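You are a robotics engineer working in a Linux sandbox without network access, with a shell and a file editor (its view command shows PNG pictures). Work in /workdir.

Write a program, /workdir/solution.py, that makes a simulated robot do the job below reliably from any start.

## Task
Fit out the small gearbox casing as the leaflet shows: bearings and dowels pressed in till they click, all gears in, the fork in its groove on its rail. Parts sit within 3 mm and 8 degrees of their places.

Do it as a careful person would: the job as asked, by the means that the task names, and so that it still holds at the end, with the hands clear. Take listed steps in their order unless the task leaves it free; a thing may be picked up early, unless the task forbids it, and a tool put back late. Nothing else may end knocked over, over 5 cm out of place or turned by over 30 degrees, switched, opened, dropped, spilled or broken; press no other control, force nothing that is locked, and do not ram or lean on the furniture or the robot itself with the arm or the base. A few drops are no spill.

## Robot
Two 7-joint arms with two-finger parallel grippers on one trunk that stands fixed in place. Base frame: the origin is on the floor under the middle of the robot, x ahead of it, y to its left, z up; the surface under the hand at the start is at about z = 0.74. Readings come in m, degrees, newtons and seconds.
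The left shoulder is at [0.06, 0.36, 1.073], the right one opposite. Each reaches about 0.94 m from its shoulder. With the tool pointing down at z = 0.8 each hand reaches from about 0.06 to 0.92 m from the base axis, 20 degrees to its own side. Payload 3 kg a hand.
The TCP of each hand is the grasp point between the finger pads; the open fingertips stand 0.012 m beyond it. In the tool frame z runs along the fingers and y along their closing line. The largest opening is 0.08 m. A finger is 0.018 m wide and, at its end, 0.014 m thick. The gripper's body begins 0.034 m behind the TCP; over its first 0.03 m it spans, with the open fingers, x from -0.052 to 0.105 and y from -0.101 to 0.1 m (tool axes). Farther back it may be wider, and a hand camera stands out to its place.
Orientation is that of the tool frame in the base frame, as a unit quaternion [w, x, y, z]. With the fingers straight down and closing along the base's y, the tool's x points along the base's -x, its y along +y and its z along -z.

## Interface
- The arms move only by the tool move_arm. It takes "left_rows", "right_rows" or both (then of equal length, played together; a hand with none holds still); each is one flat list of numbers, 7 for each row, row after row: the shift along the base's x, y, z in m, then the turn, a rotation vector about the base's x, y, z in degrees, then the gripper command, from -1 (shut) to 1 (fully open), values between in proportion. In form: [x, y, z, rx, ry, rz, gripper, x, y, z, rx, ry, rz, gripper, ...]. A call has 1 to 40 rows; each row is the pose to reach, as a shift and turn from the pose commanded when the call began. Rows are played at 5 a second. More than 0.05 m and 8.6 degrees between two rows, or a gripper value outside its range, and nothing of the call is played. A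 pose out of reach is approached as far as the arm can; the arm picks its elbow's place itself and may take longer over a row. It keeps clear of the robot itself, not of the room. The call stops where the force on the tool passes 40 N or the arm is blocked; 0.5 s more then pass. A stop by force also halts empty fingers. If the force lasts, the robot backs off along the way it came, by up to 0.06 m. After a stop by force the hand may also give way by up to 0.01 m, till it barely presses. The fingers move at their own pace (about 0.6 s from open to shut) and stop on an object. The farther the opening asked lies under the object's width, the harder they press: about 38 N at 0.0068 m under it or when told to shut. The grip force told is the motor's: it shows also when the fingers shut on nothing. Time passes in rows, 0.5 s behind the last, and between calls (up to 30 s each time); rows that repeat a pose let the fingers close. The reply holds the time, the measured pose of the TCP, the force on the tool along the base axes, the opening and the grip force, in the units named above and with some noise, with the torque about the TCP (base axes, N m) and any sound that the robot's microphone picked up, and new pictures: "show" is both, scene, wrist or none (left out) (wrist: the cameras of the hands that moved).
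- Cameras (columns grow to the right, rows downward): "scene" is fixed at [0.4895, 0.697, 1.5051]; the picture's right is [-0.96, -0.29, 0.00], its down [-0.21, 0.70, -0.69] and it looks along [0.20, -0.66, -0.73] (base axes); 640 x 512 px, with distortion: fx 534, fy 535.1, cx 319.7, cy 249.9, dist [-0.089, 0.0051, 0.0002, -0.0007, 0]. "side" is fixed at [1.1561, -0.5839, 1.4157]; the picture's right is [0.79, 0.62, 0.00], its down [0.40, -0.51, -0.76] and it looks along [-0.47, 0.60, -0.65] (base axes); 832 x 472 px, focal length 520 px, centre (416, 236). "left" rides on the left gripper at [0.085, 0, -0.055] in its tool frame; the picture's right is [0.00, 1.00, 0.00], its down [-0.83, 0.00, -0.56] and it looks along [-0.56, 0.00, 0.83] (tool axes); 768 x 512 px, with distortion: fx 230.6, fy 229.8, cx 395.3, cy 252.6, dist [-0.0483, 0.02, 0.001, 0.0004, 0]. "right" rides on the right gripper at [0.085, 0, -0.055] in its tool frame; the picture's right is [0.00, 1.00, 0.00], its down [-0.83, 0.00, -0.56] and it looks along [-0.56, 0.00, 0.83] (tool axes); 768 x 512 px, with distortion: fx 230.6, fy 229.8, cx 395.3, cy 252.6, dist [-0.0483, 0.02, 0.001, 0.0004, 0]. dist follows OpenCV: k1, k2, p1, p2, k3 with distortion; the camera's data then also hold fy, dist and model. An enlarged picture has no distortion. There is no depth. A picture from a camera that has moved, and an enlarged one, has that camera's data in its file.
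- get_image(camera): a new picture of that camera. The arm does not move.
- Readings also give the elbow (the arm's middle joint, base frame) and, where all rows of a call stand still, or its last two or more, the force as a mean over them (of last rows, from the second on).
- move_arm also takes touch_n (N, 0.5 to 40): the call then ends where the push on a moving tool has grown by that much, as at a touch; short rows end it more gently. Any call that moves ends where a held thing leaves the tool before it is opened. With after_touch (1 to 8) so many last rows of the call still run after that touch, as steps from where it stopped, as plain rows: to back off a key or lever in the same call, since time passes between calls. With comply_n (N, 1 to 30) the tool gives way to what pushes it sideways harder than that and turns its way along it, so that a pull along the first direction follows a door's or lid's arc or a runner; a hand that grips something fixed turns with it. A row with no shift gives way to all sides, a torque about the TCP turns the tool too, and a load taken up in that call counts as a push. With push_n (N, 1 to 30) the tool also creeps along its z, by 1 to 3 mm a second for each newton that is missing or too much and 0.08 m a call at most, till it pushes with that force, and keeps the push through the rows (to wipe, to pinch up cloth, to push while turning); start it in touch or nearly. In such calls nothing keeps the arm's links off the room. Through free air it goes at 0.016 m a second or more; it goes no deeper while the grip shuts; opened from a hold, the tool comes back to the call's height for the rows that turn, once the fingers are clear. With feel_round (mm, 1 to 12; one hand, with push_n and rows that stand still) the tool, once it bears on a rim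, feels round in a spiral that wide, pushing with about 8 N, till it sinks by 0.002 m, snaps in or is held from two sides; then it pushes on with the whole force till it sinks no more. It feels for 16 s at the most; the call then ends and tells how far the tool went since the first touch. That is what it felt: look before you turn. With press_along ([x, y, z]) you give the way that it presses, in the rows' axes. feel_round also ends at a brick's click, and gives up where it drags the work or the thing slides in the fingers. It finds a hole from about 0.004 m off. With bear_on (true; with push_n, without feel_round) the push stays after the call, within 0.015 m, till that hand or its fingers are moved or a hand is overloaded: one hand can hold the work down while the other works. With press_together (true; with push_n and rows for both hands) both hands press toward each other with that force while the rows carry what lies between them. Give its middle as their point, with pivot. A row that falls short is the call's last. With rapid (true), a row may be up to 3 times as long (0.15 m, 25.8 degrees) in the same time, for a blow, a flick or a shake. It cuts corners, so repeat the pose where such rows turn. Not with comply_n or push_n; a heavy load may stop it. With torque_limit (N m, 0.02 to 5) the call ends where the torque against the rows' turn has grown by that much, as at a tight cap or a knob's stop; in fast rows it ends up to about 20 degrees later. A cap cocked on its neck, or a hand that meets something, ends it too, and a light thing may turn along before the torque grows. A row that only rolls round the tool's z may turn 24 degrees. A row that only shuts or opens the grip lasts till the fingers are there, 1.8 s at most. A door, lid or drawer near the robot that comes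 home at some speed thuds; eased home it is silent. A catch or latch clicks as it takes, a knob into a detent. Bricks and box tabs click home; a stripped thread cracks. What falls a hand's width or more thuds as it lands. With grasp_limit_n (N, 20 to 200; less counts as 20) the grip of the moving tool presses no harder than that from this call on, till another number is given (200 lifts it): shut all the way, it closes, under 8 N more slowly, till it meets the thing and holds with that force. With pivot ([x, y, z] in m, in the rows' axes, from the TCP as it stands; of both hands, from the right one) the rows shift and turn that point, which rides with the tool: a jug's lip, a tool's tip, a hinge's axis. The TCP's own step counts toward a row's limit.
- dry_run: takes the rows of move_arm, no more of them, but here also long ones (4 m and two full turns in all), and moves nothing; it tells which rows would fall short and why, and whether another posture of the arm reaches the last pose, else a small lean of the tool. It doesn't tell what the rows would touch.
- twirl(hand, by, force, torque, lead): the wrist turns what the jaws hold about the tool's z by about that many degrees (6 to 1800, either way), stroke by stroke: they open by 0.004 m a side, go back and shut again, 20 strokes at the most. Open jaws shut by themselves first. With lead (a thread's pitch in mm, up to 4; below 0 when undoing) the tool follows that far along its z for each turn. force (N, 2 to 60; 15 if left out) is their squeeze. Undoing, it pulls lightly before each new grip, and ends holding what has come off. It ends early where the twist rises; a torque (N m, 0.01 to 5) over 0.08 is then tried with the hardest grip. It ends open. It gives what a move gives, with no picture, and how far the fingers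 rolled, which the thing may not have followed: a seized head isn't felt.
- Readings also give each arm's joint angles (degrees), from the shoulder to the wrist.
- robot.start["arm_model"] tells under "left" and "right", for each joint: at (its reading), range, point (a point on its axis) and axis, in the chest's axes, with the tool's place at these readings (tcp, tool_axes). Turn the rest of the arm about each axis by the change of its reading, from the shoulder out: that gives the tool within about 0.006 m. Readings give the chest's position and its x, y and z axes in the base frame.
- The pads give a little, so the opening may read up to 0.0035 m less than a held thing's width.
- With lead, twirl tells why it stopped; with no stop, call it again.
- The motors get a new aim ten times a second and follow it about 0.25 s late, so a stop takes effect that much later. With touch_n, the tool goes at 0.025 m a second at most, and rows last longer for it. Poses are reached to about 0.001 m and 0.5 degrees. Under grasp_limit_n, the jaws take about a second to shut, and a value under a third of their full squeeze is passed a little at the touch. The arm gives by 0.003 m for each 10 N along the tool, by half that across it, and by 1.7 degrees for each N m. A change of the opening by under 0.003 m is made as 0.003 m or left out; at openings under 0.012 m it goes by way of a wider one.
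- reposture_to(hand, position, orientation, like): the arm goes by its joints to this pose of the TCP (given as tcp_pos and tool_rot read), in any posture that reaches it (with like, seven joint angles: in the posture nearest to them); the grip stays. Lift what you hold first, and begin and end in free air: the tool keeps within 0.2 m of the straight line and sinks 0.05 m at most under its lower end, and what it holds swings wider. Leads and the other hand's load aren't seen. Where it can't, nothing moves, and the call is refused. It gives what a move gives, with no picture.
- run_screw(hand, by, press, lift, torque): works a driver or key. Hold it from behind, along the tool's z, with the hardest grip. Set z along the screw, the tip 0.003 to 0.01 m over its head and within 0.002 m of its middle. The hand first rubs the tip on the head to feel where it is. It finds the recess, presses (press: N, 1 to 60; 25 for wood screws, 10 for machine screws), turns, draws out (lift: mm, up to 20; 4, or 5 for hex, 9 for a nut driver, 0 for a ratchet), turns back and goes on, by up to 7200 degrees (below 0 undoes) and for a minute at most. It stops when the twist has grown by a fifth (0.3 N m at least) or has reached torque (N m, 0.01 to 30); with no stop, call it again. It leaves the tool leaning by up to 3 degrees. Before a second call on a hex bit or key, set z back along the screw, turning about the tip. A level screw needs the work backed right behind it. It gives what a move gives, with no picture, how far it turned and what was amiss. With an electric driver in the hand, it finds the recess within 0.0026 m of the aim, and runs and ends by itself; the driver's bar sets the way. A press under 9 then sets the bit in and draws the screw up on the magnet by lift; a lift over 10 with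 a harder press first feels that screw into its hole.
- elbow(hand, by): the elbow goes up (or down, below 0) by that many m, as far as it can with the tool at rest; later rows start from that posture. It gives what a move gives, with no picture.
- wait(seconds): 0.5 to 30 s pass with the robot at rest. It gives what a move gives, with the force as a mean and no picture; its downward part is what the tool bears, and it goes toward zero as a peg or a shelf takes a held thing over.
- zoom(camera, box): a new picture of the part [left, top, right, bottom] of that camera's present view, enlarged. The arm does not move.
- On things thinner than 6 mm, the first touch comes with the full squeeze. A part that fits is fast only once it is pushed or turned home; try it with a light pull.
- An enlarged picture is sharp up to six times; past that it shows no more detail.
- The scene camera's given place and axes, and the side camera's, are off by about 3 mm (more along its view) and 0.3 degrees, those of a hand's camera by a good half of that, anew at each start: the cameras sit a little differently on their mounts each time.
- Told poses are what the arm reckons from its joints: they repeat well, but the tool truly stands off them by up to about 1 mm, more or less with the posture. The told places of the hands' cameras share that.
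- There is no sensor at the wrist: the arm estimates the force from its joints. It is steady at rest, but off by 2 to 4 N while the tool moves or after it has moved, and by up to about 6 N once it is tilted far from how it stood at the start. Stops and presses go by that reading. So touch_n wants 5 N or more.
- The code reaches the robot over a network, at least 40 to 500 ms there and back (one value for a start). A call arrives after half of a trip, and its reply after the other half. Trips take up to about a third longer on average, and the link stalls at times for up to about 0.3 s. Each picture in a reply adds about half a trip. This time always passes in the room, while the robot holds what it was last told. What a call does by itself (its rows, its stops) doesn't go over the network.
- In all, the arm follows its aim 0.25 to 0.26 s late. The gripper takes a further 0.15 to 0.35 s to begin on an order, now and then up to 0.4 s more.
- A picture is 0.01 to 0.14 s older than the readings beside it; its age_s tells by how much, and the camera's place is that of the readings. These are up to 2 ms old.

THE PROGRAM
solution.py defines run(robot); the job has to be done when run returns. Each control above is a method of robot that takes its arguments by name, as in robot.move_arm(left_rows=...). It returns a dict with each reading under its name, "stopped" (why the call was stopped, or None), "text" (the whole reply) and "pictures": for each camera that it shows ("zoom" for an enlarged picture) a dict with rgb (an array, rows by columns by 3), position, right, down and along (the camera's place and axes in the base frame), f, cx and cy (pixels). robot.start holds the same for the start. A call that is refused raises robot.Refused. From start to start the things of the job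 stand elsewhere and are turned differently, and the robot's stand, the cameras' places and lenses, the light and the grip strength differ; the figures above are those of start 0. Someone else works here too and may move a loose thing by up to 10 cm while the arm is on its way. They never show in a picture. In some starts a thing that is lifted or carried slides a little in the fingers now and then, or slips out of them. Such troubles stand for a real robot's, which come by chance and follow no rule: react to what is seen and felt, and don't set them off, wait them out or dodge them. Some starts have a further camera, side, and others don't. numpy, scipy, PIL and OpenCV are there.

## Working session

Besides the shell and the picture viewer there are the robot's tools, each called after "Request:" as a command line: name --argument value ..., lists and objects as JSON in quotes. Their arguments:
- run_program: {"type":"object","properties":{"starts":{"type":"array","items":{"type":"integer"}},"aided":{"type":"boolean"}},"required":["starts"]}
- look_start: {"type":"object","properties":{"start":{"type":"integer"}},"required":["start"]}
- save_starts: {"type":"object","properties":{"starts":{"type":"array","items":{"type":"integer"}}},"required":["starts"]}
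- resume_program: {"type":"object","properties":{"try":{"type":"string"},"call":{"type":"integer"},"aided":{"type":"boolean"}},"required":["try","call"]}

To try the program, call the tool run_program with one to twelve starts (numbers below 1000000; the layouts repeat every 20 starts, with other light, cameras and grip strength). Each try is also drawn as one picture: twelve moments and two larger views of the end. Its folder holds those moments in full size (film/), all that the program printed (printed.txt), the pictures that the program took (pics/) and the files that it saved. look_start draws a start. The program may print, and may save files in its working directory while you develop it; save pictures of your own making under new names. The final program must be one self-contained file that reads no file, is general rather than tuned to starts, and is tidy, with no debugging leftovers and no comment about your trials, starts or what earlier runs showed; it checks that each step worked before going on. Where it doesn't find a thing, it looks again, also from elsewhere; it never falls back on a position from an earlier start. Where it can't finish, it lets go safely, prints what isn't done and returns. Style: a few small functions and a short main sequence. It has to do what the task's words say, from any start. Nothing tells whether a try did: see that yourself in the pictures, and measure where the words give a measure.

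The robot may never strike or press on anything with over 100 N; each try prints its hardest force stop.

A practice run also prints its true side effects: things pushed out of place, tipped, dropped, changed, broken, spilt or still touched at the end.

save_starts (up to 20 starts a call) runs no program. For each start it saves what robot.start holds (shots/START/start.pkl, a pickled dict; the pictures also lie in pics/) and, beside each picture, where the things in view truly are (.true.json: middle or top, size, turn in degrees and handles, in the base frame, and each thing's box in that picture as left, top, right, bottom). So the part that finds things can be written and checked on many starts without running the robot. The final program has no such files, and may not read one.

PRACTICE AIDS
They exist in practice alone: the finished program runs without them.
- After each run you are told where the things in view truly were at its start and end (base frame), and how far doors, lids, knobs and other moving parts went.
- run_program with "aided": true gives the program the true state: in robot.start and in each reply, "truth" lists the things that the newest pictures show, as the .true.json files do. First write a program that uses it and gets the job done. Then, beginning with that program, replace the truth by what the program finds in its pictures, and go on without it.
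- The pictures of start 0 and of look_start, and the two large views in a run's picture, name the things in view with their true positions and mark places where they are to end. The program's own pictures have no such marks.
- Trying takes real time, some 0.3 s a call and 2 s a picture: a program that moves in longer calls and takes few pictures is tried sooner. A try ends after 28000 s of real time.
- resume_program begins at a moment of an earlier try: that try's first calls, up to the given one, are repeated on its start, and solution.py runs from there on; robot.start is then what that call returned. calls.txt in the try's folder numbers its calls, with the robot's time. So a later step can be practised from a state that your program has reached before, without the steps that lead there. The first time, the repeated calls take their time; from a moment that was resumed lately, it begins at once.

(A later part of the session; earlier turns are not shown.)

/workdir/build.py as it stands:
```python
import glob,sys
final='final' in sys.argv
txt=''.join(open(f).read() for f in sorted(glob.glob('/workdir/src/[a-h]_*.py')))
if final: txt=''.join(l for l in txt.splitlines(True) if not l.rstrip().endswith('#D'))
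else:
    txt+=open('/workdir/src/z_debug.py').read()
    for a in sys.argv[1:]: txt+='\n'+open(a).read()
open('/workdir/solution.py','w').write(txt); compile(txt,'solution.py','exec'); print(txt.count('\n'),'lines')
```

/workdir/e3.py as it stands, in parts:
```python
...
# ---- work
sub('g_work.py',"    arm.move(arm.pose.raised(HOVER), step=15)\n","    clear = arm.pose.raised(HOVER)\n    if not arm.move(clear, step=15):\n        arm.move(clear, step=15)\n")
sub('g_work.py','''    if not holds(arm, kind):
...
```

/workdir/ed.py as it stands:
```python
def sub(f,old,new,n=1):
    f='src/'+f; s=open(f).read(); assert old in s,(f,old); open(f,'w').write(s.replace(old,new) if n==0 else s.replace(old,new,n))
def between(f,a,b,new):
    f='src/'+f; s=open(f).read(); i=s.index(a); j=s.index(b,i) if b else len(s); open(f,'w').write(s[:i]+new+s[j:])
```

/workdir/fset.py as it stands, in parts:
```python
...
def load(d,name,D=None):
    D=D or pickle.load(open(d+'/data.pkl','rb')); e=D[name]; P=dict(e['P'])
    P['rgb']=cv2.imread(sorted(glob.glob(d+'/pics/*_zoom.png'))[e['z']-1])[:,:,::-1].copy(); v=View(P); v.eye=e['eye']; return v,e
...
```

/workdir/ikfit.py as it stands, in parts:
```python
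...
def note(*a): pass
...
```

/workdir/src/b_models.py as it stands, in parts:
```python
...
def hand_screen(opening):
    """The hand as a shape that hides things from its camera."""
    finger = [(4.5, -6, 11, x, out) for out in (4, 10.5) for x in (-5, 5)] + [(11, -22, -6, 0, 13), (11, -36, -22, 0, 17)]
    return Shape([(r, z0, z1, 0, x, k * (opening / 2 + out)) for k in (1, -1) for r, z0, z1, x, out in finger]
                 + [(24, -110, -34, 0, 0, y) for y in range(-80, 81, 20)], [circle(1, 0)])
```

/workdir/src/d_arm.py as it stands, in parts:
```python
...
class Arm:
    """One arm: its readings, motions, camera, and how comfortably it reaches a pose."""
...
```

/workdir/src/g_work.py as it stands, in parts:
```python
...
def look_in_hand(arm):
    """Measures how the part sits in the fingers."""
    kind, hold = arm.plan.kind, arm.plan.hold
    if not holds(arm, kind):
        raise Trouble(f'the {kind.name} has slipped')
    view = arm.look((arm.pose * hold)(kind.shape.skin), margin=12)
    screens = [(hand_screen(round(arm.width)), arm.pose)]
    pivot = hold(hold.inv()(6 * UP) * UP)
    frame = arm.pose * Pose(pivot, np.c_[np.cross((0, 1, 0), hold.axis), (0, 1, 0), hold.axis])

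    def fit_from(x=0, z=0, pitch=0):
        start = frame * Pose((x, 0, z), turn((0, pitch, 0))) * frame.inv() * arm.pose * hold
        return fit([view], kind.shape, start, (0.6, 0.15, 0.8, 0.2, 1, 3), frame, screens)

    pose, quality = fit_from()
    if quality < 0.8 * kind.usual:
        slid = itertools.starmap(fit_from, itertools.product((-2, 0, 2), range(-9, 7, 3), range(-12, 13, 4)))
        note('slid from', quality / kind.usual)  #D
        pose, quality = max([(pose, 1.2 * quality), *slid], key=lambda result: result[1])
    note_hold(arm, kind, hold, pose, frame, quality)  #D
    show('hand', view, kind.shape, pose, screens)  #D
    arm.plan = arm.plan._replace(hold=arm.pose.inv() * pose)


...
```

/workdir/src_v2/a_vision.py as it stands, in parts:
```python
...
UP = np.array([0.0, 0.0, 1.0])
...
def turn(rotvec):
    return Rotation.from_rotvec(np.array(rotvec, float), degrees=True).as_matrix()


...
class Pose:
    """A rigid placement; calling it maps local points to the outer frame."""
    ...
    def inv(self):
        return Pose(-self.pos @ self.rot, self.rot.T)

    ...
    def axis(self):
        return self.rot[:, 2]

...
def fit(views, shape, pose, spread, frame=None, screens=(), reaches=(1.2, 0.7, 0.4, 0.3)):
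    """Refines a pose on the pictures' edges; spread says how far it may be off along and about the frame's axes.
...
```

```bash
cd /workdir; export OMP_NUM_THREADS=1 OPENBLAS_NUM_THREADS=1; cat > hev.py <<'E'
from fset import *
import collections
rng=np.random.default_rng(0); BY={k.name:k for k in KINDS}; R_=collections.defaultdict(list)
def inhand(view,kind,tool,hold,width):
    screens=[(hand_screen(round(width)),tool)]
    pivot = hold(hold.inv()(6 * UP) * UP)
    frame = tool * Pose(pivot, np.c_[np.cross((0, 1, 0), hold.axis), (0, 1, 0), hold.axis])
    def fit_from(x=0, z=0, pitch=0):
        start = frame * Pose((x, 0, z), turn((0, pitch, 0))) * frame.inv() * tool * hold
        return fit([view], kind.shape, start, (0.6, 0.15, 0.8, 0.2, 1, 3), frame, screens)
    pose,q=fit_from(); q0=q
    if q<.8*kind.usual:
        pose,q=max([(pose,1.2*q),*itertools.starmap(fit_from, itertools.product((-2, 0, 2), range(-9, 7, 3), range(-12, 13, 4)))],key=lambda r:r[1])
    return pose,q/kind.usual,q0/kind.usual,frame
for d in sys.argv[1:]:
    D=pickle.load(open(d+'/data.pkl','rb'))
    for name in [n for n in D if n.endswith('hand')][::2]:
        v,e=load(d,name,D); kind=BY[e['hold'][0]]; tool=v.tool; good=Pose(*e['pose'])
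        w=e['width'][int(np.argmin([np.linalg.norm(t[0]-tool.pos) for t in e['tools']]))]
        hold=tool.inv()*good
        t=time.time(); p,q,q0,frame=inhand(v,kind,tool,hold,w); e0=np.linalg.norm(p.pos-good.pos)
        out=[]
        for k in range(2):
            x,z,pi=(0,rng.uniform(2,6)*rng.choice([-1,1]),0) if k==0 else (rng.uniform(-1,1),rng.uniform(-2,2),rng.uniform(3,10)*rng.choice([-1,1]))
            h=tool.inv()*frame*Pose((x,0,z),turn((0,pi,0)))*frame.inv()*good
            p2,q2,q20,_=inhand(v,kind,tool,h,w); dd=good.inv()(p2.pos)
            out.append('[z%.0f p%.0f q%.2f>%.2f err %.1f %.1f %.1f]'%(z,pi,q20,q2,np.hypot(*dd[:2]),dd[2],np.degrees(np.arccos(min(1,p2.axis@good.axis)))))
        print(kind.name[:12].ljust(12),d[-2:],name[:4],'q%.2f jump %.1f'%(q0,e0),*out,'%.0fs'%(time.time()-t),flush=True)
E
python hev.py runs/014_start20 runs/014_start21 > p1.txt & python hev.py runs/014_start26 runs/014_start37 > p2.txt; wait; sort p1.txt p2.txt
```

```text
dowel        20 d086 q1.29 jump 0.1 [z-5 p0 q0.28>1.30 err 0.2 0.6 0.0] [z-2 p-5 q0.80>0.80 err 1.8 -1.1 5.2] 1s
dowel        20 d093 q0.90 jump 0.6 [z3 p0 q0.54>0.95 err 0.6 -0.1 3.2] [z-1 p-3 q0.95>0.95 err 1.2 -0.5 2.5] 1s
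dowel        20 d100 q1.21 jump 0.1 [z4 p0 q0.95>0.95 err 1.0 2.6 0.0] [z0 p-5 q0.53>1.10 err 0.0 -0.2 0.0] 1s
dowel        21 d084 q1.12 jump 0.2 [z4 p0 q0.41>1.13 err 0.3 0.8 0.0] [z1 p3 q0.71>1.05 err 0.6 1.4 0.0] 1s
dowel        21 d091 q0.81 jump 0.2 [z-3 p0 q0.51>0.84 err 0.1 -0.0 0.0] [z0 p-5 q0.71>0.88 err 0.6 0.6 0.0] 1s
dowel        21 d098 q0.86 jump 0.2 [z-3 p0 q0.32>1.05 err 0.5 1.0 3.2] [z-2 p5 q0.53>1.03 err 0.0 0.4 2.4] 1s
dowel        21 d102 q0.55 jump 2.2 [z4 p0 q0.34>0.97 err 1.6 0.8 7.7] [z0 p5 q0.51>0.86 err 2.4 -0.1 6.4] 1s
dowel        21 d106 q0.53 jump 2.4 [z-4 p0 q0.30>0.89 err 0.4 1.0 0.0] [z2 p6 q0.47>0.85 err 0.6 1.3 0.0] 1s
dowel        21 d112 q0.39 jump 1.6 [z-4 p0 q0.37>0.57 err 13.0 -27.1 0.0] [z-1 p6 q0.38>0.51 err 14.4 -23.9 0.0] 1s
dowel        21 d119 q0.67 jump 0.4 [z6 p0 q0.36>0.74 err 0.6 1.0 3.9] [z-0 p-9 q0.54>0.77 err 0.8 1.3 4.5] 1s
dowel        21 d126 q1.14 jump 0.3 [z-2 p0 q0.83>0.83 err 0.3 -1.3 0.0] [z1 p-5 q0.56>1.20 err 0.7 1.3 0.0] 0s
dowel        26 d086 q1.31 jump 0.3 [z-5 p0 q0.45>1.40 err 0.3 0.8 0.0] [z-2 p-5 q0.84>0.84 err 1.8 -1.1 5.2] 1s
dowel        26 d093 q0.27 jump 7.5 [z3 p0 q0.33>1.10 err 0.7 8.0 3.7] [z-1 p-3 q0.27>0.86 err 2.3 6.2 0.0] 2s
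dowel        26 d100 q1.22 jump 0.0 [z4 p0 q0.79>1.19 err 0.1 0.4 0.0] [z0 p-5 q0.50>1.16 err 0.0 -0.2 0.0] 1s
dowel        37 d084 q1.16 jump 0.0 [z-3 p0 q0.52>1.16 err 0.1 -0.0 0.0] [z0 p-5 q0.68>1.11 err 0.5 -0.2 0.0] 1s
dowel        37 d091 q1.12 jump 0.5 [z-3 p0 q0.50>1.10 err 0.5 -0.1 0.0] [z-2 p5 q0.47>1.14 err 0.3 0.3 1.6] 1s
dowel        37 d095 q0.98 jump 0.1 [z4 p0 q0.54>0.83 err 0.2 0.2 0.0] [z0 p5 q0.57>0.84 err 1.8 -1.2 0.0] 1s
dowel        37 d102 q1.25 jump 0.0 [z-4 p0 q0.40>1.27 err 0.2 -0.4 0.0] [z2 p6 q0.91>0.91 err 1.4 1.9 5.0] 0s
drive shaft  20 d065 q0.83 jump 0.0 [z-3 p0 q0.63>0.83 err 0.0 -0.0 0.0] [z2 p-6 q0.65>0.79 err 9.9 1.8 5.8] 3s
drive shaft  21 d059 q0.88 jump 0.1 [z-4 p0 q0.64>0.88 err 0.2 -0.2 0.0] [z2 p-5 q0.58>0.86 err 0.2 0.7 0.0] 3s
drive shaft  26 d065 q0.89 jump 0.1 [z-3 p0 q0.70>0.90 err 0.1 0.0 0.0] [z2 p-6 q0.66>0.88 err 0.1 0.7 0.0] 3s
drive shaft  37 d059 q0.82 jump 0.1 [z-4 p0 q0.64>0.82 err 0.2 -0.3 0.0] [z2 p-5 q0.61>0.82 err 0.3 -0.6 0.0] 3s
final drive  20 d044 q0.92 jump 0.2 [z-2 p0 q0.89>0.89 err 0.3 -1.5 0.0] [z1 p-7 q0.64>0.91 err 0.3 0.2 0.0] 1s
final drive  21 d038 q0.86 jump 0.3 [z5 p0 q0.51>0.85 err 0.2 -0.4 0.0] [z-2 p8 q0.45>0.84 err 0.3 1.2 0.0] 2s
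final drive  26 d044 q0.87 jump 0.3 [z-2 p0 q0.87>0.87 err 0.0 -1.4 0.0] [z1 p-7 q0.60>0.86 err 0.1 -1.8 0.0] 1s
final drive  37 d038 q0.80 jump 0.2 [z5 p0 q0.38>0.84 err 0.1 -0.4 0.0] [z-2 p8 q0.51>0.87 err 0.2 -0.8 0.0] 2s
layshaft     20 d051 q0.77 jump 0.4 [z-4 p0 q0.51>0.80 err 1.9 -1.2 0.0] [z1 p8 q0.57>0.76 err 2.2 -1.7 0.0] 3s
layshaft     21 d045 q0.83 jump 0.2 [z6 p0 q0.48>0.86 err 0.8 -1.0 0.0] [z1 p10 q0.46>0.88 err 1.8 -0.8 1.7] 2s
layshaft     26 d051 q0.81 jump 0.2 [z-4 p0 q0.54>0.81 err 0.3 -0.1 0.0] [z1 p8 q0.54>0.82 err 1.3 -1.9 0.0] 2s
layshaft     37 d045 q0.80 jump 0.3 [z6 p0 q0.51>0.84 err 2.2 -0.9 0.0] [z1 p10 q0.52>0.86 err 1.4 -0.9 1.5] 2s
red bearing  20 d016 q0.92 jump 0.1 [z5 p0 q0.39>0.87 err 0.2 -0.1 0.0] [z-2 p-9 q0.42>0.90 err 0.2 0.0 0.0] 3s
red bearing  21 d010 q1.02 jump 0.0 [z5 p0 q0.35>1.02 err 0.2 -0.1 0.0] [z-1 p-4 q0.95>0.95 err 0.6 -0.3 0.0] 1s
red bearing  26 d016 q0.96 jump 0.0 [z5 p0 q0.36>0.94 err 0.2 -0.1 0.0] [z-2 p-9 q0.42>0.94 err 0.1 0.0 0.0] 3s
red bearing  37 d010 q0.93 jump 0.3 [z5 p0 q0.37>0.85 err 1.3 0.8 0.0] [z-1 p-4 q0.69>0.88 err 0.2 -0.0 0.0] 2s
reverse gear 20 d058 q0.66 jump 0.1 [z5 p0 q0.20>0.66 err 0.4 -0.3 0.0] [z1 p-7 q0.35>0.63 err 0.8 0.5 0.0] 3s
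reverse gear 21 d052 q0.84 jump 0.0 [z-6 p0 q0.23>0.83 err 0.0 0.0 0.0] [z2 p-9 q0.32>0.85 err 0.3 -0.2 0.0] 2s
reverse gear 26 d058 q0.73 jump 0.1 [z5 p0 q0.25>0.72 err 0.4 -0.3 0.0] [z1 p-7 q0.37>0.70 err 0.8 0.5 0.0] 3s
reverse gear 37 d052 q0.75 jump 0.1 [z-6 p0 q0.22>0.75 err 0.0 -0.0 0.0] [z2 p-9 q0.31>0.75 err 1.6 -0.9 0.0] 2s
ring magnet  20 d037 q0.95 jump 0.0 [z-3 p0 q0.23>0.94 err 0.0 0.1 0.0] [z-1 p6 q0.47>0.90 err 0.7 -0.4 0.0] 1s
ring magnet  21 d031 q0.99 jump 0.1 [z-5 p0 q0.31>0.98 err 0.5 -0.4 0.0] [z1 p-6 q0.41>0.94 err 0.2 -0.0 0.0] 1s
ring magnet  26 d037 q0.97 jump 0.3 [z-3 p0 q0.33>0.97 err 1.1 -0.8 0.0] [z-1 p6 q0.49>0.97 err 0.8 -0.5 0.0] 1s
ring magnet  37 d031 q0.93 jump 0.0 [z-5 p0 q0.32>0.92 err 0.2 0.2 0.0] [z1 p-6 q0.50>0.87 err 0.2 -0.0 0.0] 1s
selector for 20 d072 q0.89 jump 0.0 [z-4 p0 q0.36>0.73 err 2.2 1.2 0.0] [z-1 p-6 q0.67>0.88 err 0.2 -0.0 0.0] 2s
selector for 21 d066 q0.94 jump 0.0 [z4 p0 q0.61>0.88 err 1.3 -1.4 11.8] [z-2 p-8 q0.54>0.83 err 1.0 -1.5 4.2] 1s
selector for 26 d072 q0.89 jump 0.2 [z-4 p0 q0.47>0.75 err 1.0 0.9 2.5] [z-1 p-6 q0.60>0.87 err 0.0 0.1 0.0] 2s
selector for 37 d066 q0.80 jump 0.1 [z4 p0 q0.40>0.85 err 0.2 -0.3 0.0] [z-2 p-8 q0.37>0.84 err 0.3 -0.4 0.0] 2s
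selector for 37 d070 q0.74 jump 0.1 [z4 p0 q0.35>0.69 err 2.1 1.2 0.0] [z-2 p-8 q0.46>0.67 err 2.1 1.2 0.0] 3s
selector rai 20 d079 q1.03 jump 0.1 [z-6 p0 q0.75>1.00 err 0.1 -0.0 0.0] [z-2 p-9 q0.60>1.03 err 0.2 -0.4 0.0] 1s
selector rai 21 d073 q1.01 jump 0.1 [z4 p0 q0.76>1.01 err 0.2 0.3 0.0] [z-2 p-8 q0.61>1.01 err 0.2 0.3 0.0] 1s
selector rai 26 d079 q1.00 jump 0.5 [z-6 p0 q0.78>0.99 err 0.6 0.1 0.0] [z-2 p-9 q0.56>0.98 err 0.3 -0.4 0.0] 1s
selector rai 37 d077 q1.17 jump 0.0 [z4 p0 q0.86>0.86 err 1.9 3.5 0.0] [z1 p3 q0.63>1.12 err 0.5 -0.9 0.0] 1s
small bearin 20 d023 q0.91 jump 0.4 [z6 p0 q0.27>0.91 err 1.1 -0.8 0.0] [z0 p10 q0.50>0.91 err 0.2 -0.2 0.0] 2s
small bearin 20 d030 q0.90 jump 0.0 [z5 p0 q0.27>0.90 err 0.2 -0.1 0.0] [z-2 p-8 q0.54>0.90 err 0.1 0.1 0.0] 2s
small bearin 21 d017 q0.97 jump 0.2 [z5 p0 q0.31>0.97 err 0.3 -0.3 0.0] [z2 p6 q0.47>0.96 err 0.2 -0.1 0.0] 2s
small bearin 21 d024 q0.94 jump 0.1 [z4 p0 q0.42>0.94 err 0.2 0.1 0.0] [z2 p6 q0.52>0.92 err 0.1 -0.1 0.0] 2s
small bearin 26 d023 q0.96 jump 0.1 [z6 p0 q0.28>0.96 err 0.2 -0.1 0.0] [z0 p10 q0.52>0.95 err 0.0 -0.1 0.0] 2s
small bearin 26 d030 q0.96 jump 0.1 [z5 p0 q0.28>0.95 err 0.2 -0.2 0.0] [z-2 p-8 q0.54>0.95 err 0.6 -0.4 0.0] 2s
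small bearin 37 d017 q0.97 jump 0.2 [z5 p0 q0.31>0.98 err 0.4 -0.3 0.0] [z2 p6 q0.45>0.96 err 0.3 -0.2 0.0] 2s
small bearin 37 d024 q0.98 jump 0.2 [z4 p0 q0.36>0.97 err 0.0 -0.0 0.0] [z2 p6 q0.53>0.96 err 0.7 -0.5 0.0] 2s
```

```bash
cd /workdir; python - <<'E'
from ed import *
sub('g_work.py',"    if quality < 0.8 * kind.usual:\n","    if quality < 0.9 * kind.usual:\n")
sub('g_work.py',"        note('slid from', quality / kind.usual)  #D\n","")
sub('g_work.py',"(pose, 1.2 * quality)","(pose, 1.15 * quality)")
E
python build.py
```

```text
1562 lines
```

Request:
run_program --starts '[42,45,47,48,50,51,52,53,54,55,56,58]' --aided true

```text
start 42: the program ran to its end; ended at 593 s after 342 calls; force stops 0; side effects: none; picture: runs/019_start42/film.png
truly, at the start (base frame, m): ring magnet middle [0.6, -0.232, 0.757], turned 139.0 degrees; final drive wheel middle [0.565, 0.303, 0.775], turned -90.0 degrees; two-gear layshaft middle [0.699, 0.131, 0.789], turned 120.0 degrees; reverse gear middle [0.651, -0.228, 0.758], turned -153.0 degrees; grooved drive shaft middle [0.663, 0.284, 0.79], turned 118.0 degrees; bronze selector fork middle [0.626, -0.387, 0.754], turned -92.0 degrees; selector rail middle [0.53, 0.115, 0.797], turned -90.0 degrees; red-sealed bearing middle [0.501, -0.05, 0.758], turned -1.0 degrees; small sealed bearing middle [0.489, -0.26, 0.757], turned -176.0 degrees; small sealed bearing middle [0.481, 0.063, 0.757], turned -51.0 degrees; locating dowel middle [0.537, -0.42, 0.745], turned -107.0 degrees; locating dowel middle [0.673, -0.337, 0.757], turned 20.0 degrees; casing parts board middle [0.59, -0.05, 0.756], turned -90.0 degrees; small gearbox casing middle [0.623, -0.049, 0.785], turned -90.0 degrees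; gearbox leaflet middle [0.91, -0.08, 0.873], turned -95.0 degrees
truly, at the end (base frame, m): ring magnet middle [0.583, -0.067, 0.773], turned 124.0 degrees; final drive wheel middle [0.625, 0.008, 0.797], turned -90.0 degrees; two-gear layshaft middle [0.625, -0.045, 0.799], turned 120.0 degrees; reverse gear middle [0.659, -0.091, 0.807], turned -33.0 degrees; grooved drive shaft middle [0.625, -0.091, 0.812], turned 119.0 degrees; bronze selector fork middle [0.625, -0.113, 0.826], turned -91.0 degrees; selector rail middle [0.625, -0.133, 0.817], turned -60.0 degrees; red-sealed bearing middle [0.625, 0.007, 0.774], turned -105.0 degrees; small sealed bearing middle [0.625, -0.091, 0.775], turned -177.0 degrees; small sealed bearing middle [0.625, -0.045, 0.775], turned -21.0 degrees; locating dowel middle [0.687, 0.041, 0.797], turned 25.0 degrees; locating dowel middle [0.57, -0.149, 0.797], turned -155.0 degrees
All parts are fitted.
fitted 12 clock 593.3 cpu 60 calls 340

start 45: the program ran to its end; ended at 750 s after 400 calls; force stops 0; side effects: none; picture: runs/019_start45/film.png
truly, at the start (base frame, m): ring magnet middle [0.515, -0.036, 0.757], turned -73.0 degrees; final drive wheel middle [0.535, 0.305, 0.789], turned -90.0 degrees; two-gear layshaft middle [0.7, 0.226, 0.79], turned 28.0 degrees; reverse gear middle [0.505, 0.032, 0.758], turned -23.0 degrees; grooved drive shaft middle [0.552, 0.399, 0.79], turned 93.0 degrees; bronze selector fork middle [0.605, -0.286, 0.754], turned -146.0 degrees; selector rail middle [0.53, 0.215, 0.797], turned -90.0 degrees; red-sealed bearing middle [0.493, 0.12, 0.758], turned 55.0 degrees; small sealed bearing middle [0.488, -0.141, 0.757], turned -113.0 degrees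; small sealed bearing middle [0.588, -0.15, 0.757], turned -13.0 degrees; locating dowel middle [0.547, -0.187, 0.757], turned 90.0 degrees; locating dowel middle [0.609, -0.227, 0.757], turned -14.0 degrees; casing parts board middle [0.59, 0.05, 0.756], turned -90.0 degrees; small gearbox casing middle [0.623, 0.051, 0.785], turned -90.0 degrees
truly, at the end (base frame, m): ring magnet middle [0.583, 0.034, 0.773], turned -73.0 degrees; final drive wheel middle [0.626, 0.108, 0.797], turned -90.0 degrees; two-gear layshaft middle [0.626, 0.056, 0.799], turned -130.0 degrees; reverse gear middle [0.66, 0.01, 0.807], turned -40.0 degrees; grooved drive shaft middle [0.626, 0.01, 0.812], turned 92.0 degrees; bronze selector fork middle [0.626, -0.012, 0.826], turned -90.0 degrees; selector rail middle [0.626, -0.032, 0.817], turned -120.0 degrees; red-sealed bearing middle [0.626, 0.108, 0.774], turned -63.0 degrees; small sealed bearing middle [0.626, 0.01, 0.775], turned -158.0 degrees; small sealed bearing middle [0.626, 0.056, 0.775], turned 32.0 degrees; locating dowel middle [0.57, -0.048, 0.797], turned 37.0 degrees; locating dowel middle [0.688, 0.142, 0.797], turned 113.0 degrees
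reverse gear: the reverse gear is no longer where it was seen
selector fork: the fingers met something on the way down
All parts are fitted.
fitted 12 clock 749.5 cpu 81 calls 397

start 47: the program ran to its end; ended at 511 s after 337 calls; force stops 0; side effects: none; picture: runs/019_start47/film.png
truly, at the start (base frame, m): ring magnet middle [0.56, -0.198, 0.757], turned 141.0 degrees; final drive wheel middle [0.585, 0.155, 0.789], turned -90.0 degrees; two-gear layshaft middle [0.69, 0.075, 0.791], turned -90.0 degrees; reverse gear middle [0.733, -0.287, 0.758], turned 78.0 degrees; grooved drive shaft middle [0.64, 0.233, 0.79], turned 141.0 degrees; bronze selector fork middle [0.682, -0.379, 0.763], turned 35.0 degrees; selector rail middle [0.58, 0.065, 0.797], turned -90.0 degrees; red-sealed bearing middle [0.549, -0.099, 0.758], turned 76.0 degrees; small sealed bearing middle [0.55, -0.29, 0.757], turned -90.0 degrees; small sealed bearing middle [0.661, -0.277, 0.757], turned -35.0 degrees; locating dowel middle [0.63, -0.346, 0.757], turned -177.0 degrees; locating dowel middle [0.638, -0.447, 0.745], turned -118.0 degrees; small gearbox casing middle [0.673, -0.099, 0.785], turned -90.0 degrees; casing parts board middle [0.64, -0.1, 0.756], turned -90.0 degrees
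truly, at the end (base frame, m): ring magnet middle [0.632, -0.117, 0.773], turned 141.0 degrees; final drive wheel middle [0.675, -0.042, 0.797], turned -90.0 degrees; two-gear layshaft middle [0.675, -0.094, 0.799], turned -89.0 degrees; reverse gear middle [0.709, -0.141, 0.807], turned 2.0 degrees; grooved drive shaft middle [0.675, -0.14, 0.812], turned 140.0 degrees; bronze selector fork middle [0.675, -0.163, 0.826], turned -90.0 degrees; selector rail middle [0.675, -0.183, 0.817], turned -91.0 degrees; red-sealed bearing middle [0.675, -0.043, 0.774], turned 151.0 degrees; small sealed bearing middle [0.675, -0.095, 0.775], turned -150.0 degrees; small sealed bearing middle [0.675, -0.141, 0.775], turned -34.0 degrees; locating dowel middle [0.62, -0.199, 0.797], turned -158.0 degrees; locating dowel middle [0.737, -0.009, 0.797], turned -150.0 degrees
far dowel: the far dowel did not click
All parts are fitted.
fitted 12 clock 511.3 cpu 57 calls 335

start 48: the program ran to its end; ended at 600 s after 355 calls; force stops 0; side effects: none; picture: runs/019_start48/film.png
truly, at the start (base frame, m): ring magnet middle [0.488, -0.177, 0.757], turned 125.0 degrees; final drive wheel middle [0.476, 0.266, 0.787], turned -91.0 degrees; two-gear layshaft middle [0.698, 0.179, 0.791], turned 179.0 degrees; reverse gear middle [0.675, -0.17, 0.758], turned -90.0 degrees; grooved drive shaft middle [0.65, 0.265, 0.804], turned -90.0 degrees; bronze selector fork middle [0.653, -0.347, 0.751], turned -3.0 degrees; selector rail middle [0.53, 0.165, 0.797], turned -90.0 degrees; red-sealed bearing middle [0.61, -0.17, 0.758], turned -90.0 degrees; small sealed bearing middle [0.495, 0.06, 0.757], turned -65.0 degrees; small sealed bearing middle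 [0.555, -0.19, 0.757], turned -90.0 degrees; locating dowel middle [0.558, -0.229, 0.757], turned -36.0 degrees; locating dowel middle [0.596, -0.285, 0.757], turned 151.0 degrees; small gearbox casing middle [0.623, 0.001, 0.785], turned -90.0 degrees; casing parts board middle [0.59, 0.0, 0.756], turned -90.0 degrees; gearbox leaflet middle [0.911, -0.131, 0.873], turned -103.0 degrees
truly, at the end (base frame, m): ring magnet middle [0.582, -0.017, 0.773], turned 130.0 degrees; final drive wheel middle [0.625, 0.058, 0.797], turned -90.0 degrees; two-gear layshaft middle [0.625, 0.006, 0.799], turned -177.0 degrees; reverse gear middle [0.659, -0.04, 0.807], turned 45.0 degrees; grooved drive shaft middle [0.625, -0.041, 0.812], turned -90.0 degrees; bronze selector fork middle [0.625, -0.062, 0.826], turned -90.0 degrees; selector rail middle [0.625, -0.082, 0.817], turned -90.0 degrees; red-sealed bearing middle [0.624, 0.057, 0.774], turned -45.0 degrees; small sealed bearing middle [0.625, 0.005, 0.775], turned -140.0 degrees; small sealed bearing middle [0.625, -0.041, 0.775], turned -90.0 degrees; locating dowel middle [0.687, 0.092, 0.797], turned -39.0 degrees; locating dowel middle [0.57, -0.099, 0.797], turned 22.0 degrees
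All parts are fitted.
fitted 12 clock 600.3 cpu 75 calls 353

start 50: the program ran to its end; ended at 230 s after 137 calls; force stops 1, the hardest at 40 N; side effects: none; picture: runs/019_start50/film.png
truly, at the start (base frame, m): ring magnet middle [0.446, -0.134, 0.757], turned 95.0 degrees; final drive wheel middle [0.502, 0.249, 0.772], turned -45.0 degrees; two-gear layshaft middle [0.59, 0.075, 0.791], turned -90.0 degrees; reverse gear middle [0.451, -0.202, 0.758], turned -36.0 degrees; grooved drive shaft middle [0.6, 0.165, 0.804], turned -90.0 degrees; bronze selector fork middle [0.601, -0.459, 0.751], turned 78.0 degrees; selector rail middle [0.48, 0.065, 0.797], turned -90.0 degrees; red-sealed bearing middle [0.573, -0.291, 0.758], turned -163.0 degrees; small sealed bearing middle [0.45, -0.29, 0.757], turned -90.0 degrees; small sealed bearing middle [0.501, -0.264, 0.757], turned 101.0 degrees; locating dowel middle [0.455, -0.463, 0.745], turned -177.0 degrees; locating dowel middle [0.544, -0.396, 0.757], turned -10.0 degrees; casing parts board middle [0.54, -0.1, 0.756], turned -90.0 degrees; small gearbox casing middle [0.573, -0.099, 0.785], turned -90.0 degrees
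truly, at the end (base frame, m): ring magnet middle [0.446, -0.134, 0.757], turned 95.0 degrees; final drive wheel middle [0.502, 0.249, 0.772], turned -45.0 degrees; two-gear layshaft middle [0.59, 0.075, 0.791], turned -90.0 degrees; reverse gear middle [0.451, -0.202, 0.758], turned -36.0 degrees; grooved drive shaft middle [0.6, 0.165, 0.804], turned -90.0 degrees; bronze selector fork middle [0.601, -0.459, 0.751], turned 78.0 degrees; selector rail middle [0.48, 0.065, 0.797], turned -90.0 degrees; red-sealed bearing middle [0.571, -0.044, 0.774], turned -58.0 degrees; small sealed bearing middle [0.571, -0.096, 0.776], turned -12.0 degrees; small sealed bearing middle [0.501, -0.264, 0.757], turned 101.0 degrees; locating dowel middle [0.455, -0.463, 0.745], turned -177.0 degrees; locating dowel middle [0.544, -0.396, 0.757], turned -10.0 degrees
middle bearing: there is no room to take the small bearing
middle bearing: there is no room to take the small bearing
middle bearing: there is no room to take the small bearing
middle bearing: there is no room to take the small bearing
middle bearing: there is no room to take the small bearing
middle bearing: there is no room to take the small bearing
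middle bearing: there is no room to take the small bearing
middle bearing: there is no room to take the small bearing
Not done: middle bearing, third bearing, ring magnet, final drive wheel, layshaft, reverse gear, drive shaft, selector fork, selector rail, far dowel, near dowel
fitted 1 clock 230.3 cpu 29 calls 135

start 51: the program ran to its end; ended at 595 s after 340 calls; force stops 0; side effects: none; picture: runs/019_start51/film.png
truly, at the start (base frame, m): ring magnet middle [0.542, 0.057, 0.757], turned 115.0 degrees; final drive wheel middle [0.519, 0.45, 0.773], turned -151.0 degrees; two-gear layshaft middle [0.69, 0.275, 0.791], turned -90.0 degrees; reverse gear middle [0.53, 0.172, 0.758], turned -26.0 degrees; grooved drive shaft middle [0.672, 0.446, 0.79], turned -12.0 degrees; bronze selector fork middle [0.679, -0.198, 0.763], turned -2.0 degrees; selector rail middle [0.58, 0.265, 0.797], turned -90.0 degrees; red-sealed bearing middle [0.665, -0.108, 0.758], turned 47.0 degrees; small sealed bearing middle [0.547, -0.071, 0.757], turned -150.0 degrees; small sealed bearing middle [0.734, -0.069, 0.757], turned 139.0 degrees; locating dowel middle [0.577, -0.133, 0.757], turned 37.0 degrees; locating dowel middle [0.723, -0.249, 0.745], turned -5.0 degrees; casing parts board middle [0.64, 0.1, 0.756], turned -90.0 degrees; small gearbox casing middle [0.673, 0.101, 0.785], turned -90.0 degrees
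truly, at the end (base frame, m): ring magnet middle [0.632, 0.083, 0.773], turned 114.0 degrees; final drive wheel middle [0.675, 0.157, 0.797], turned -163.0 degrees; two-gear layshaft middle [0.675, 0.105, 0.799], turned -90.0 degrees; reverse gear middle [0.709, 0.059, 0.807], turned -101.0 degrees; grooved drive shaft middle [0.675, 0.059, 0.812], turned -12.0 degrees; bronze selector fork middle [0.675, 0.037, 0.826], turned -90.0 degrees; selector rail middle [0.675, 0.017, 0.817], turned -134.0 degrees; red-sealed bearing middle [0.675, 0.157, 0.774], turned 121.0 degrees; small sealed bearing middle [0.675, 0.059, 0.775], turned -152.0 degrees; small sealed bearing middle [0.675, 0.105, 0.775], turned -161.0 degrees; locating dowel middle [0.577, -0.133, 0.757], turned 37.0 degrees; locating dowel middle [0.723, -0.249, 0.745], turned -5.0 degrees
middle bearing: the hand was stopped on its way
far dowel: the place is out of reach
far dowel: the place is out of reach
far dowel: the place is out of reach
far dowel: the place is out of reach
far dowel: the place is out of reach
far dowel: the place is out of reach
far dowel: the place is out of reach
far dowel: the place is out of reach
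far dowel: the place is out of reach
far dowel: the place is out of reach
Not done: far dowel, near dowel
fitted 10 clock 595.4 cpu 76 calls 338

start 52: the program ran to its end; ended at 650 s after 376 calls; force stops 0; side effects: none; picture: runs/019_start52/film.png
truly, at the start (base frame, m): ring magnet middle [0.511, 0.148, 0.757], turned 43.0 degrees; final drive wheel middle [0.565, 0.42, 0.789], turned 93.0 degrees; two-gear layshaft middle [0.64, 0.275, 0.791], turned -90.0 degrees; reverse gear middle [0.694, -0.079, 0.758], turned -157.0 degrees; grooved drive shaft middle [0.471, 0.35, 0.802], turned 81.0 degrees; bronze selector fork middle [0.68, -0.154, 0.765], turned -90.0 degrees; selector rail middle [0.53, 0.265, 0.797], turned -90.0 degrees; red-sealed bearing middle [0.628, -0.08, 0.758], turned 15.0 degrees; small sealed bearing middle [0.5, -0.09, 0.757], turned -90.0 degrees; small sealed bearing middle [0.555, -0.09, 0.757], turned -90.0 degrees; locating dowel middle [0.662, -0.284, 0.745], turned 177.0 degrees; locating dowel middle [0.632, -0.184, 0.757], turned -43.0 degrees; casing parts board middle [0.59, 0.1, 0.756], turned -90.0 degrees; small gearbox casing middle [0.623, 0.101, 0.785], turned -90.0 degrees; gearbox leaflet middle [0.895, 0.015, 0.873], turned -98.0 degrees
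truly, at the end (base frame, m): ring magnet middle [0.582, 0.083, 0.773], turned 44.0 degrees; final drive wheel middle [0.624, 0.157, 0.797], turned 49.0 degrees; two-gear layshaft middle [0.624, 0.105, 0.799], turned -90.0 degrees; reverse gear middle [0.658, 0.059, 0.807], turned -52.0 degrees; grooved drive shaft middle [0.624, 0.059, 0.812], turned 81.0 degrees; bronze selector fork middle [0.624, 0.037, 0.826], turned -90.0 degrees; selector rail middle [0.624, 0.017, 0.817], turned -90.0 degrees; red-sealed bearing middle [0.624, 0.157, 0.774], turned 60.0 degrees; small sealed bearing middle [0.624, 0.105, 0.775], turned -30.0 degrees; small sealed bearing middle [0.624, 0.059, 0.775], turned -120.0 degrees; locating dowel middle [0.685, 0.191, 0.797], turned -81.0 degrees; locating dowel middle [0.568, 0.001, 0.797], turned 79.0 degrees
selector fork: the fingers met something on the way down
All parts are fitted.
fitted 12 clock 649.7 cpu 66 calls 374

start 53: the program ran to its end; ended at 551 s after 352 calls; force stops 0; side effects: none; picture: runs/019_start53/film.png
truly, at the start (base frame, m): ring magnet middle [0.552, -0.054, 0.757], turned -93.0 degrees; final drive wheel middle [0.585, 0.255, 0.789], turned -90.0 degrees; two-gear layshaft middle [0.539, 0.061, 0.789], turned 60.0 degrees; reverse gear middle [0.548, -0.122, 0.758], turned 143.0 degrees; grooved drive shaft middle [0.59, 0.344, 0.79], turned 136.0 degrees; bronze selector fork middle [0.721, -0.336, 0.754], turned -14.0 degrees; selector rail middle [0.58, 0.165, 0.797], turned -90.0 degrees; red-sealed bearing middle [0.734, -0.191, 0.758], turned -11.0 degrees; small sealed bearing middle [0.55, -0.19, 0.757], turned -90.0 degrees; small sealed bearing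 middle [0.605, -0.19, 0.757], turned -90.0 degrees; locating dowel middle [0.549, -0.316, 0.757], turned -8.0 degrees; locating dowel middle [0.593, -0.348, 0.745], turned -27.0 degrees; casing parts board middle [0.64, 0.0, 0.756], turned -90.0 degrees; small gearbox casing middle [0.673, 0.001, 0.785], turned -90.0 degrees; gearbox leaflet middle [0.932, -0.142, 0.873], turned -92.0 degrees
truly, at the end (base frame, m): ring magnet middle [0.633, -0.017, 0.773], turned -63.0 degrees; final drive wheel middle [0.675, 0.058, 0.797], turned -91.0 degrees; two-gear layshaft middle [0.675, 0.005, 0.799], turned 60.0 degrees; reverse gear middle [0.709, -0.04, 0.807], turned -116.0 degrees; grooved drive shaft middle [0.675, -0.041, 0.812], turned 136.0 degrees; bronze selector fork middle [0.675, -0.062, 0.826], turned -90.0 degrees; selector rail middle [0.675, -0.082, 0.817], turned -89.0 degrees; red-sealed bearing middle [0.675, 0.058, 0.774], turned 65.0 degrees; small sealed bearing middle [0.675, -0.04, 0.775], turned -137.0 degrees; small sealed bearing middle [0.675, 0.006, 0.775], turned -29.0 degrees; locating dowel middle [0.737, 0.091, 0.797], turned -149.0 degrees; locating dowel middle [0.619, -0.098, 0.797], turned -164.0 degrees
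red bearing: the hand was stopped on its way
All parts are fitted.
fitted 12 clock 550.8 cpu 68 calls 350

start 54: the program ran to its end; ended at 1111 s after 568 calls; force stops 0; side effects: none; picture: runs/019_start54/film.png
truly, at the start (base frame, m): ring magnet middle [0.502, -0.011, 0.757], turned 127.0 degrees; final drive wheel middle [0.558, 0.306, 0.775], turned 27.0 degrees; two-gear layshaft middle [0.64, 0.125, 0.791], turned -90.0 degrees; reverse gear middle [0.696, -0.21, 0.758], turned 115.0 degrees; grooved drive shaft middle [0.721, 0.462, 0.757], turned 120.0 degrees; bronze selector fork middle [0.548, -0.407, 0.751], turned 50.0 degrees; selector rail middle [0.53, 0.115, 0.797], turned -90.0 degrees; red-sealed bearing middle [0.61, -0.22, 0.758], turned -90.0 degrees; small sealed bearing middle [0.5, -0.24, 0.757], turned -90.0 degrees; small sealed bearing middle [0.554, -0.215, 0.757], turned 105.0 degrees; locating dowel middle [0.702, -0.431, 0.745], turned -74.0 degrees; locating dowel middle [0.625, -0.341, 0.757], turned 145.0 degrees; casing parts board middle [0.59, -0.05, 0.756], turned -90.0 degrees; small gearbox casing middle [0.623, -0.049, 0.785], turned -90.0 degrees
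truly, at the end (base frame, m): ring magnet middle [0.583, -0.067, 0.773], turned 112.0 degrees; final drive wheel middle [0.625, 0.007, 0.797], turned 27.0 degrees; two-gear layshaft middle [0.625, -0.045, 0.799], turned -86.0 degrees; reverse gear middle [0.66, -0.091, 0.807], turned -144.0 degrees; grooved drive shaft middle [0.626, -0.091, 0.812], turned 117.0 degrees; bronze selector fork middle [0.625, -0.112, 0.826], turned -90.0 degrees; selector rail middle [0.625, -0.132, 0.817], turned -76.0 degrees; red-sealed bearing middle [0.625, 0.007, 0.774], turned -45.0 degrees; small sealed bearing middle [0.625, -0.045, 0.775], turned -30.0 degrees; small sealed bearing middle [0.625, -0.091, 0.775], turned 60.0 degrees; locating dowel middle [0.569, -0.149, 0.797], turned 47.0 degrees; locating dowel middle [0.688, 0.041, 0.797], turned -37.0 degrees
ring magnet: the ring magnet is no longer where it was seen
ring magnet: the ring magnet is no longer where it was seen
ring magnet: the ring magnet is no longer where it was seen
ring magnet: no ring magnet was found
reverse gear: the hand was stopped on its way
selector fork: the hand was stopped on its way
selector fork: the hand was stopped on its way
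selector rail: the hand was stopped on its way
selector rail: the selector rail is no longer where it was seen
selector rail: no selector rail was found
selector rail: no selector rail was found
selector rail: there is no room to take the selector rail
selector rail: no selector rail was found
far dowel: the hand was stopped on its way
far dowel: the far dowel did not click
far dowel: the far dowel did not click
far dowel: the far dowel did not click
far dowel: the far dowel did not click
All parts are fitted.
fitted 12 clock 1111.0 cpu 195 calls 564

start 55: the program ran to its end; ended at 612 s after 376 calls; force stops 0; side effects: none; picture: runs/019_start55/film.png
truly, at the start (base frame, m): ring magnet middle [0.531, -0.087, 0.757], turned -136.0 degrees; final drive wheel middle [0.529, 0.311, 0.772], turned -16.0 degrees; two-gear layshaft middle [0.69, 0.125, 0.791], turned -90.0 degrees; reverse gear middle [0.725, -0.22, 0.758], turned -90.0 degrees; grooved drive shaft middle [0.732, 0.491, 0.757], turned -34.0 degrees; bronze selector fork middle [0.711, -0.38, 0.758], turned 144.0 degrees; selector rail middle [0.58, 0.115, 0.797], turned -90.0 degrees; red-sealed bearing middle [0.66, -0.22, 0.758], turned -90.0 degrees; small sealed bearing middle [0.536, -0.172, 0.757], turned -54.0 degrees; small sealed bearing middle [0.533, 0.007, 0.757], turned 67.0 degrees; locating dowel middle [0.558, -0.281, 0.757], turned -130.0 degrees; locating dowel middle [0.591, -0.369, 0.757], turned 50.0 degrees; small gearbox casing middle [0.673, -0.049, 0.785], turned -90.0 degrees; casing parts board middle [0.64, -0.05, 0.756], turned -90.0 degrees
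truly, at the end (base frame, m): ring magnet middle [0.632, -0.065, 0.773], turned -137.0 degrees; final drive wheel middle [0.675, 0.009, 0.796], turned -27.0 degrees; two-gear layshaft middle [0.675, -0.043, 0.798], turned -89.0 degrees; reverse gear middle [0.709, -0.089, 0.807], turned -46.0 degrees; grooved drive shaft middle [0.675, -0.089, 0.813], turned -112.0 degrees; bronze selector fork middle [0.675, -0.111, 0.826], turned -89.0 degrees; selector rail middle [0.675, -0.131, 0.817], turned -136.0 degrees; red-sealed bearing middle [0.675, 0.009, 0.774], turned -45.0 degrees; small sealed bearing middle [0.675, -0.043, 0.775], turned 4.0 degrees; small sealed bearing middle [0.675, -0.089, 0.776], turned 109.0 degrees; locating dowel middle [0.619, -0.147, 0.797], turned -175.0 degrees; locating dowel middle [0.737, 0.043, 0.797], turned -167.0 degrees
All parts are fitted.
fitted 12 clock 612.0 cpu 61 calls 373

start 56: the program ran to its end; ended at 604 s after 368 calls; force stops 0; side effects: none; picture: runs/019_start56/film.png
truly, at the start (base frame, m): ring magnet middle [0.507, 0.039, 0.757], turned -138.0 degrees; final drive wheel middle [0.535, 0.205, 0.789], turned -90.0 degrees; two-gear layshaft middle [0.697, 0.133, 0.791], turned 45.0 degrees; reverse gear middle [0.675, -0.22, 0.758], turned -90.0 degrees; grooved drive shaft middle [0.602, 0.31, 0.79], turned -72.0 degrees; bronze selector fork middle [0.572, -0.389, 0.754], turned -140.0 degrees; selector rail middle [0.53, 0.115, 0.797], turned -90.0 degrees; red-sealed bearing middle [0.492, -0.084, 0.758], turned -81.0 degrees; small sealed bearing middle [0.5, -0.24, 0.757], turned -90.0 degrees; small sealed bearing middle [0.583, -0.258, 0.757], turned -146.0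 degrees; locating dowel middle [0.509, -0.275, 0.757], turned 167.0 degrees; locating dowel middle [0.59, -0.308, 0.757], turned -94.0 degrees; casing parts board middle [0.59, -0.05, 0.756], turned -90.0 degrees; small gearbox casing middle [0.623, -0.049, 0.785], turned -90.0 degrees; gearbox leaflet middle [0.928, -0.048, 0.873], turned -94.0 degrees
truly, at the end (base frame, m): ring magnet middle [0.582, -0.066, 0.773], turned -153.0 degrees; final drive wheel middle [0.625, 0.007, 0.797], turned -90.0 degrees; two-gear layshaft middle [0.625, -0.044, 0.799], turned 50.0 degrees; reverse gear middle [0.66, -0.09, 0.807], turned 14.0 degrees; grooved drive shaft middle [0.625, -0.09, 0.812], turned -76.0 degrees; bronze selector fork middle [0.625, -0.112, 0.826], turned -90.0 degrees; selector rail middle [0.625, -0.132, 0.817], turned -90.0 degrees; red-sealed bearing middle [0.625, 0.007, 0.774], turned 175.0 degrees; small sealed bearing middle [0.625, -0.045, 0.775], turned -120.0 degrees; small sealed bearing middle [0.625, -0.091, 0.775], turned -119.0 degrees; locating dowel middle [0.569, -0.149, 0.797], turned 153.0 degrees; locating dowel middle [0.687, 0.042, 0.797], turned 29.0 degrees
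drive shaft: the hand was stopped on its way
far dowel: the hand was stopped on its way
All parts are fitted.
fitted 12 clock 604.3 cpu 67 calls 366

start 58: the program ran to its end; ended at 623 s after 359 calls; force stops 0; side effects: none; picture: runs/019_start58/film.png
truly, at the start (base frame, m): ring magnet middle [0.54, -0.053, 0.757], turned 84.0 degrees; final drive wheel middle [0.707, 0.426, 0.772], turned -9.0 degrees; two-gear layshaft middle [0.69, 0.245, 0.791], turned -90.0 degrees; reverse gear middle [0.535, 0.105, 0.758], turned -155.0 degrees; grooved drive shaft middle [0.7, 0.335, 0.804], turned -90.0 degrees; bronze selector fork middle [0.635, -0.299, 0.751], turned 4.0 degrees; selector rail middle [0.58, 0.235, 0.797], turned -90.0 degrees; red-sealed bearing middle [0.706, -0.108, 0.758], turned -146.0 degrees; small sealed bearing middle [0.55, -0.12, 0.757], turned -90.0 degrees; small sealed bearing middle [0.605, -0.12, 0.757], turned -90.0 degrees; locating dowel middle [0.688, -0.161, 0.757], turned 128.0 degrees; locating dowel middle [0.738, -0.278, 0.745], turned 95.0 degrees; casing parts board middle [0.64, 0.07, 0.756], turned -90.0 degrees; small gearbox casing middle [0.673, 0.071, 0.785], turned -90.0 degrees; gearbox leaflet middle [0.929, -0.022, 0.873], turned -97.0 degrees
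truly, at the end (base frame, m): ring magnet middle [0.632, 0.054, 0.773], turned 84.0 degrees; final drive wheel middle [0.675, 0.128, 0.797], turned -11.0 degrees; two-gear layshaft middle [0.675, 0.076, 0.799], turned -90.0 degrees; reverse gear middle [0.709, 0.029, 0.807], turned 131.0 degrees; grooved drive shaft middle [0.675, 0.029, 0.812], turned -90.0 degrees; bronze selector fork middle [0.675, 0.008, 0.826], turned -90.0 degrees; selector rail middle [0.675, -0.012, 0.817], turned -90.0 degrees; red-sealed bearing middle [0.675, 0.127, 0.774], turned -28.0 degrees; small sealed bearing middle [0.675, 0.029, 0.775], turned -134.0 degrees; small sealed bearing middle [0.675, 0.075, 0.775], turned -150.0 degrees; locating dowel middle [0.737, 0.161, 0.797], turned -70.0 degrees; locating dowel middle [0.619, -0.029, 0.797], turned 5.0 degrees
All parts are fitted.
fitted 12 clock 622.8 cpu 51 calls 357
```

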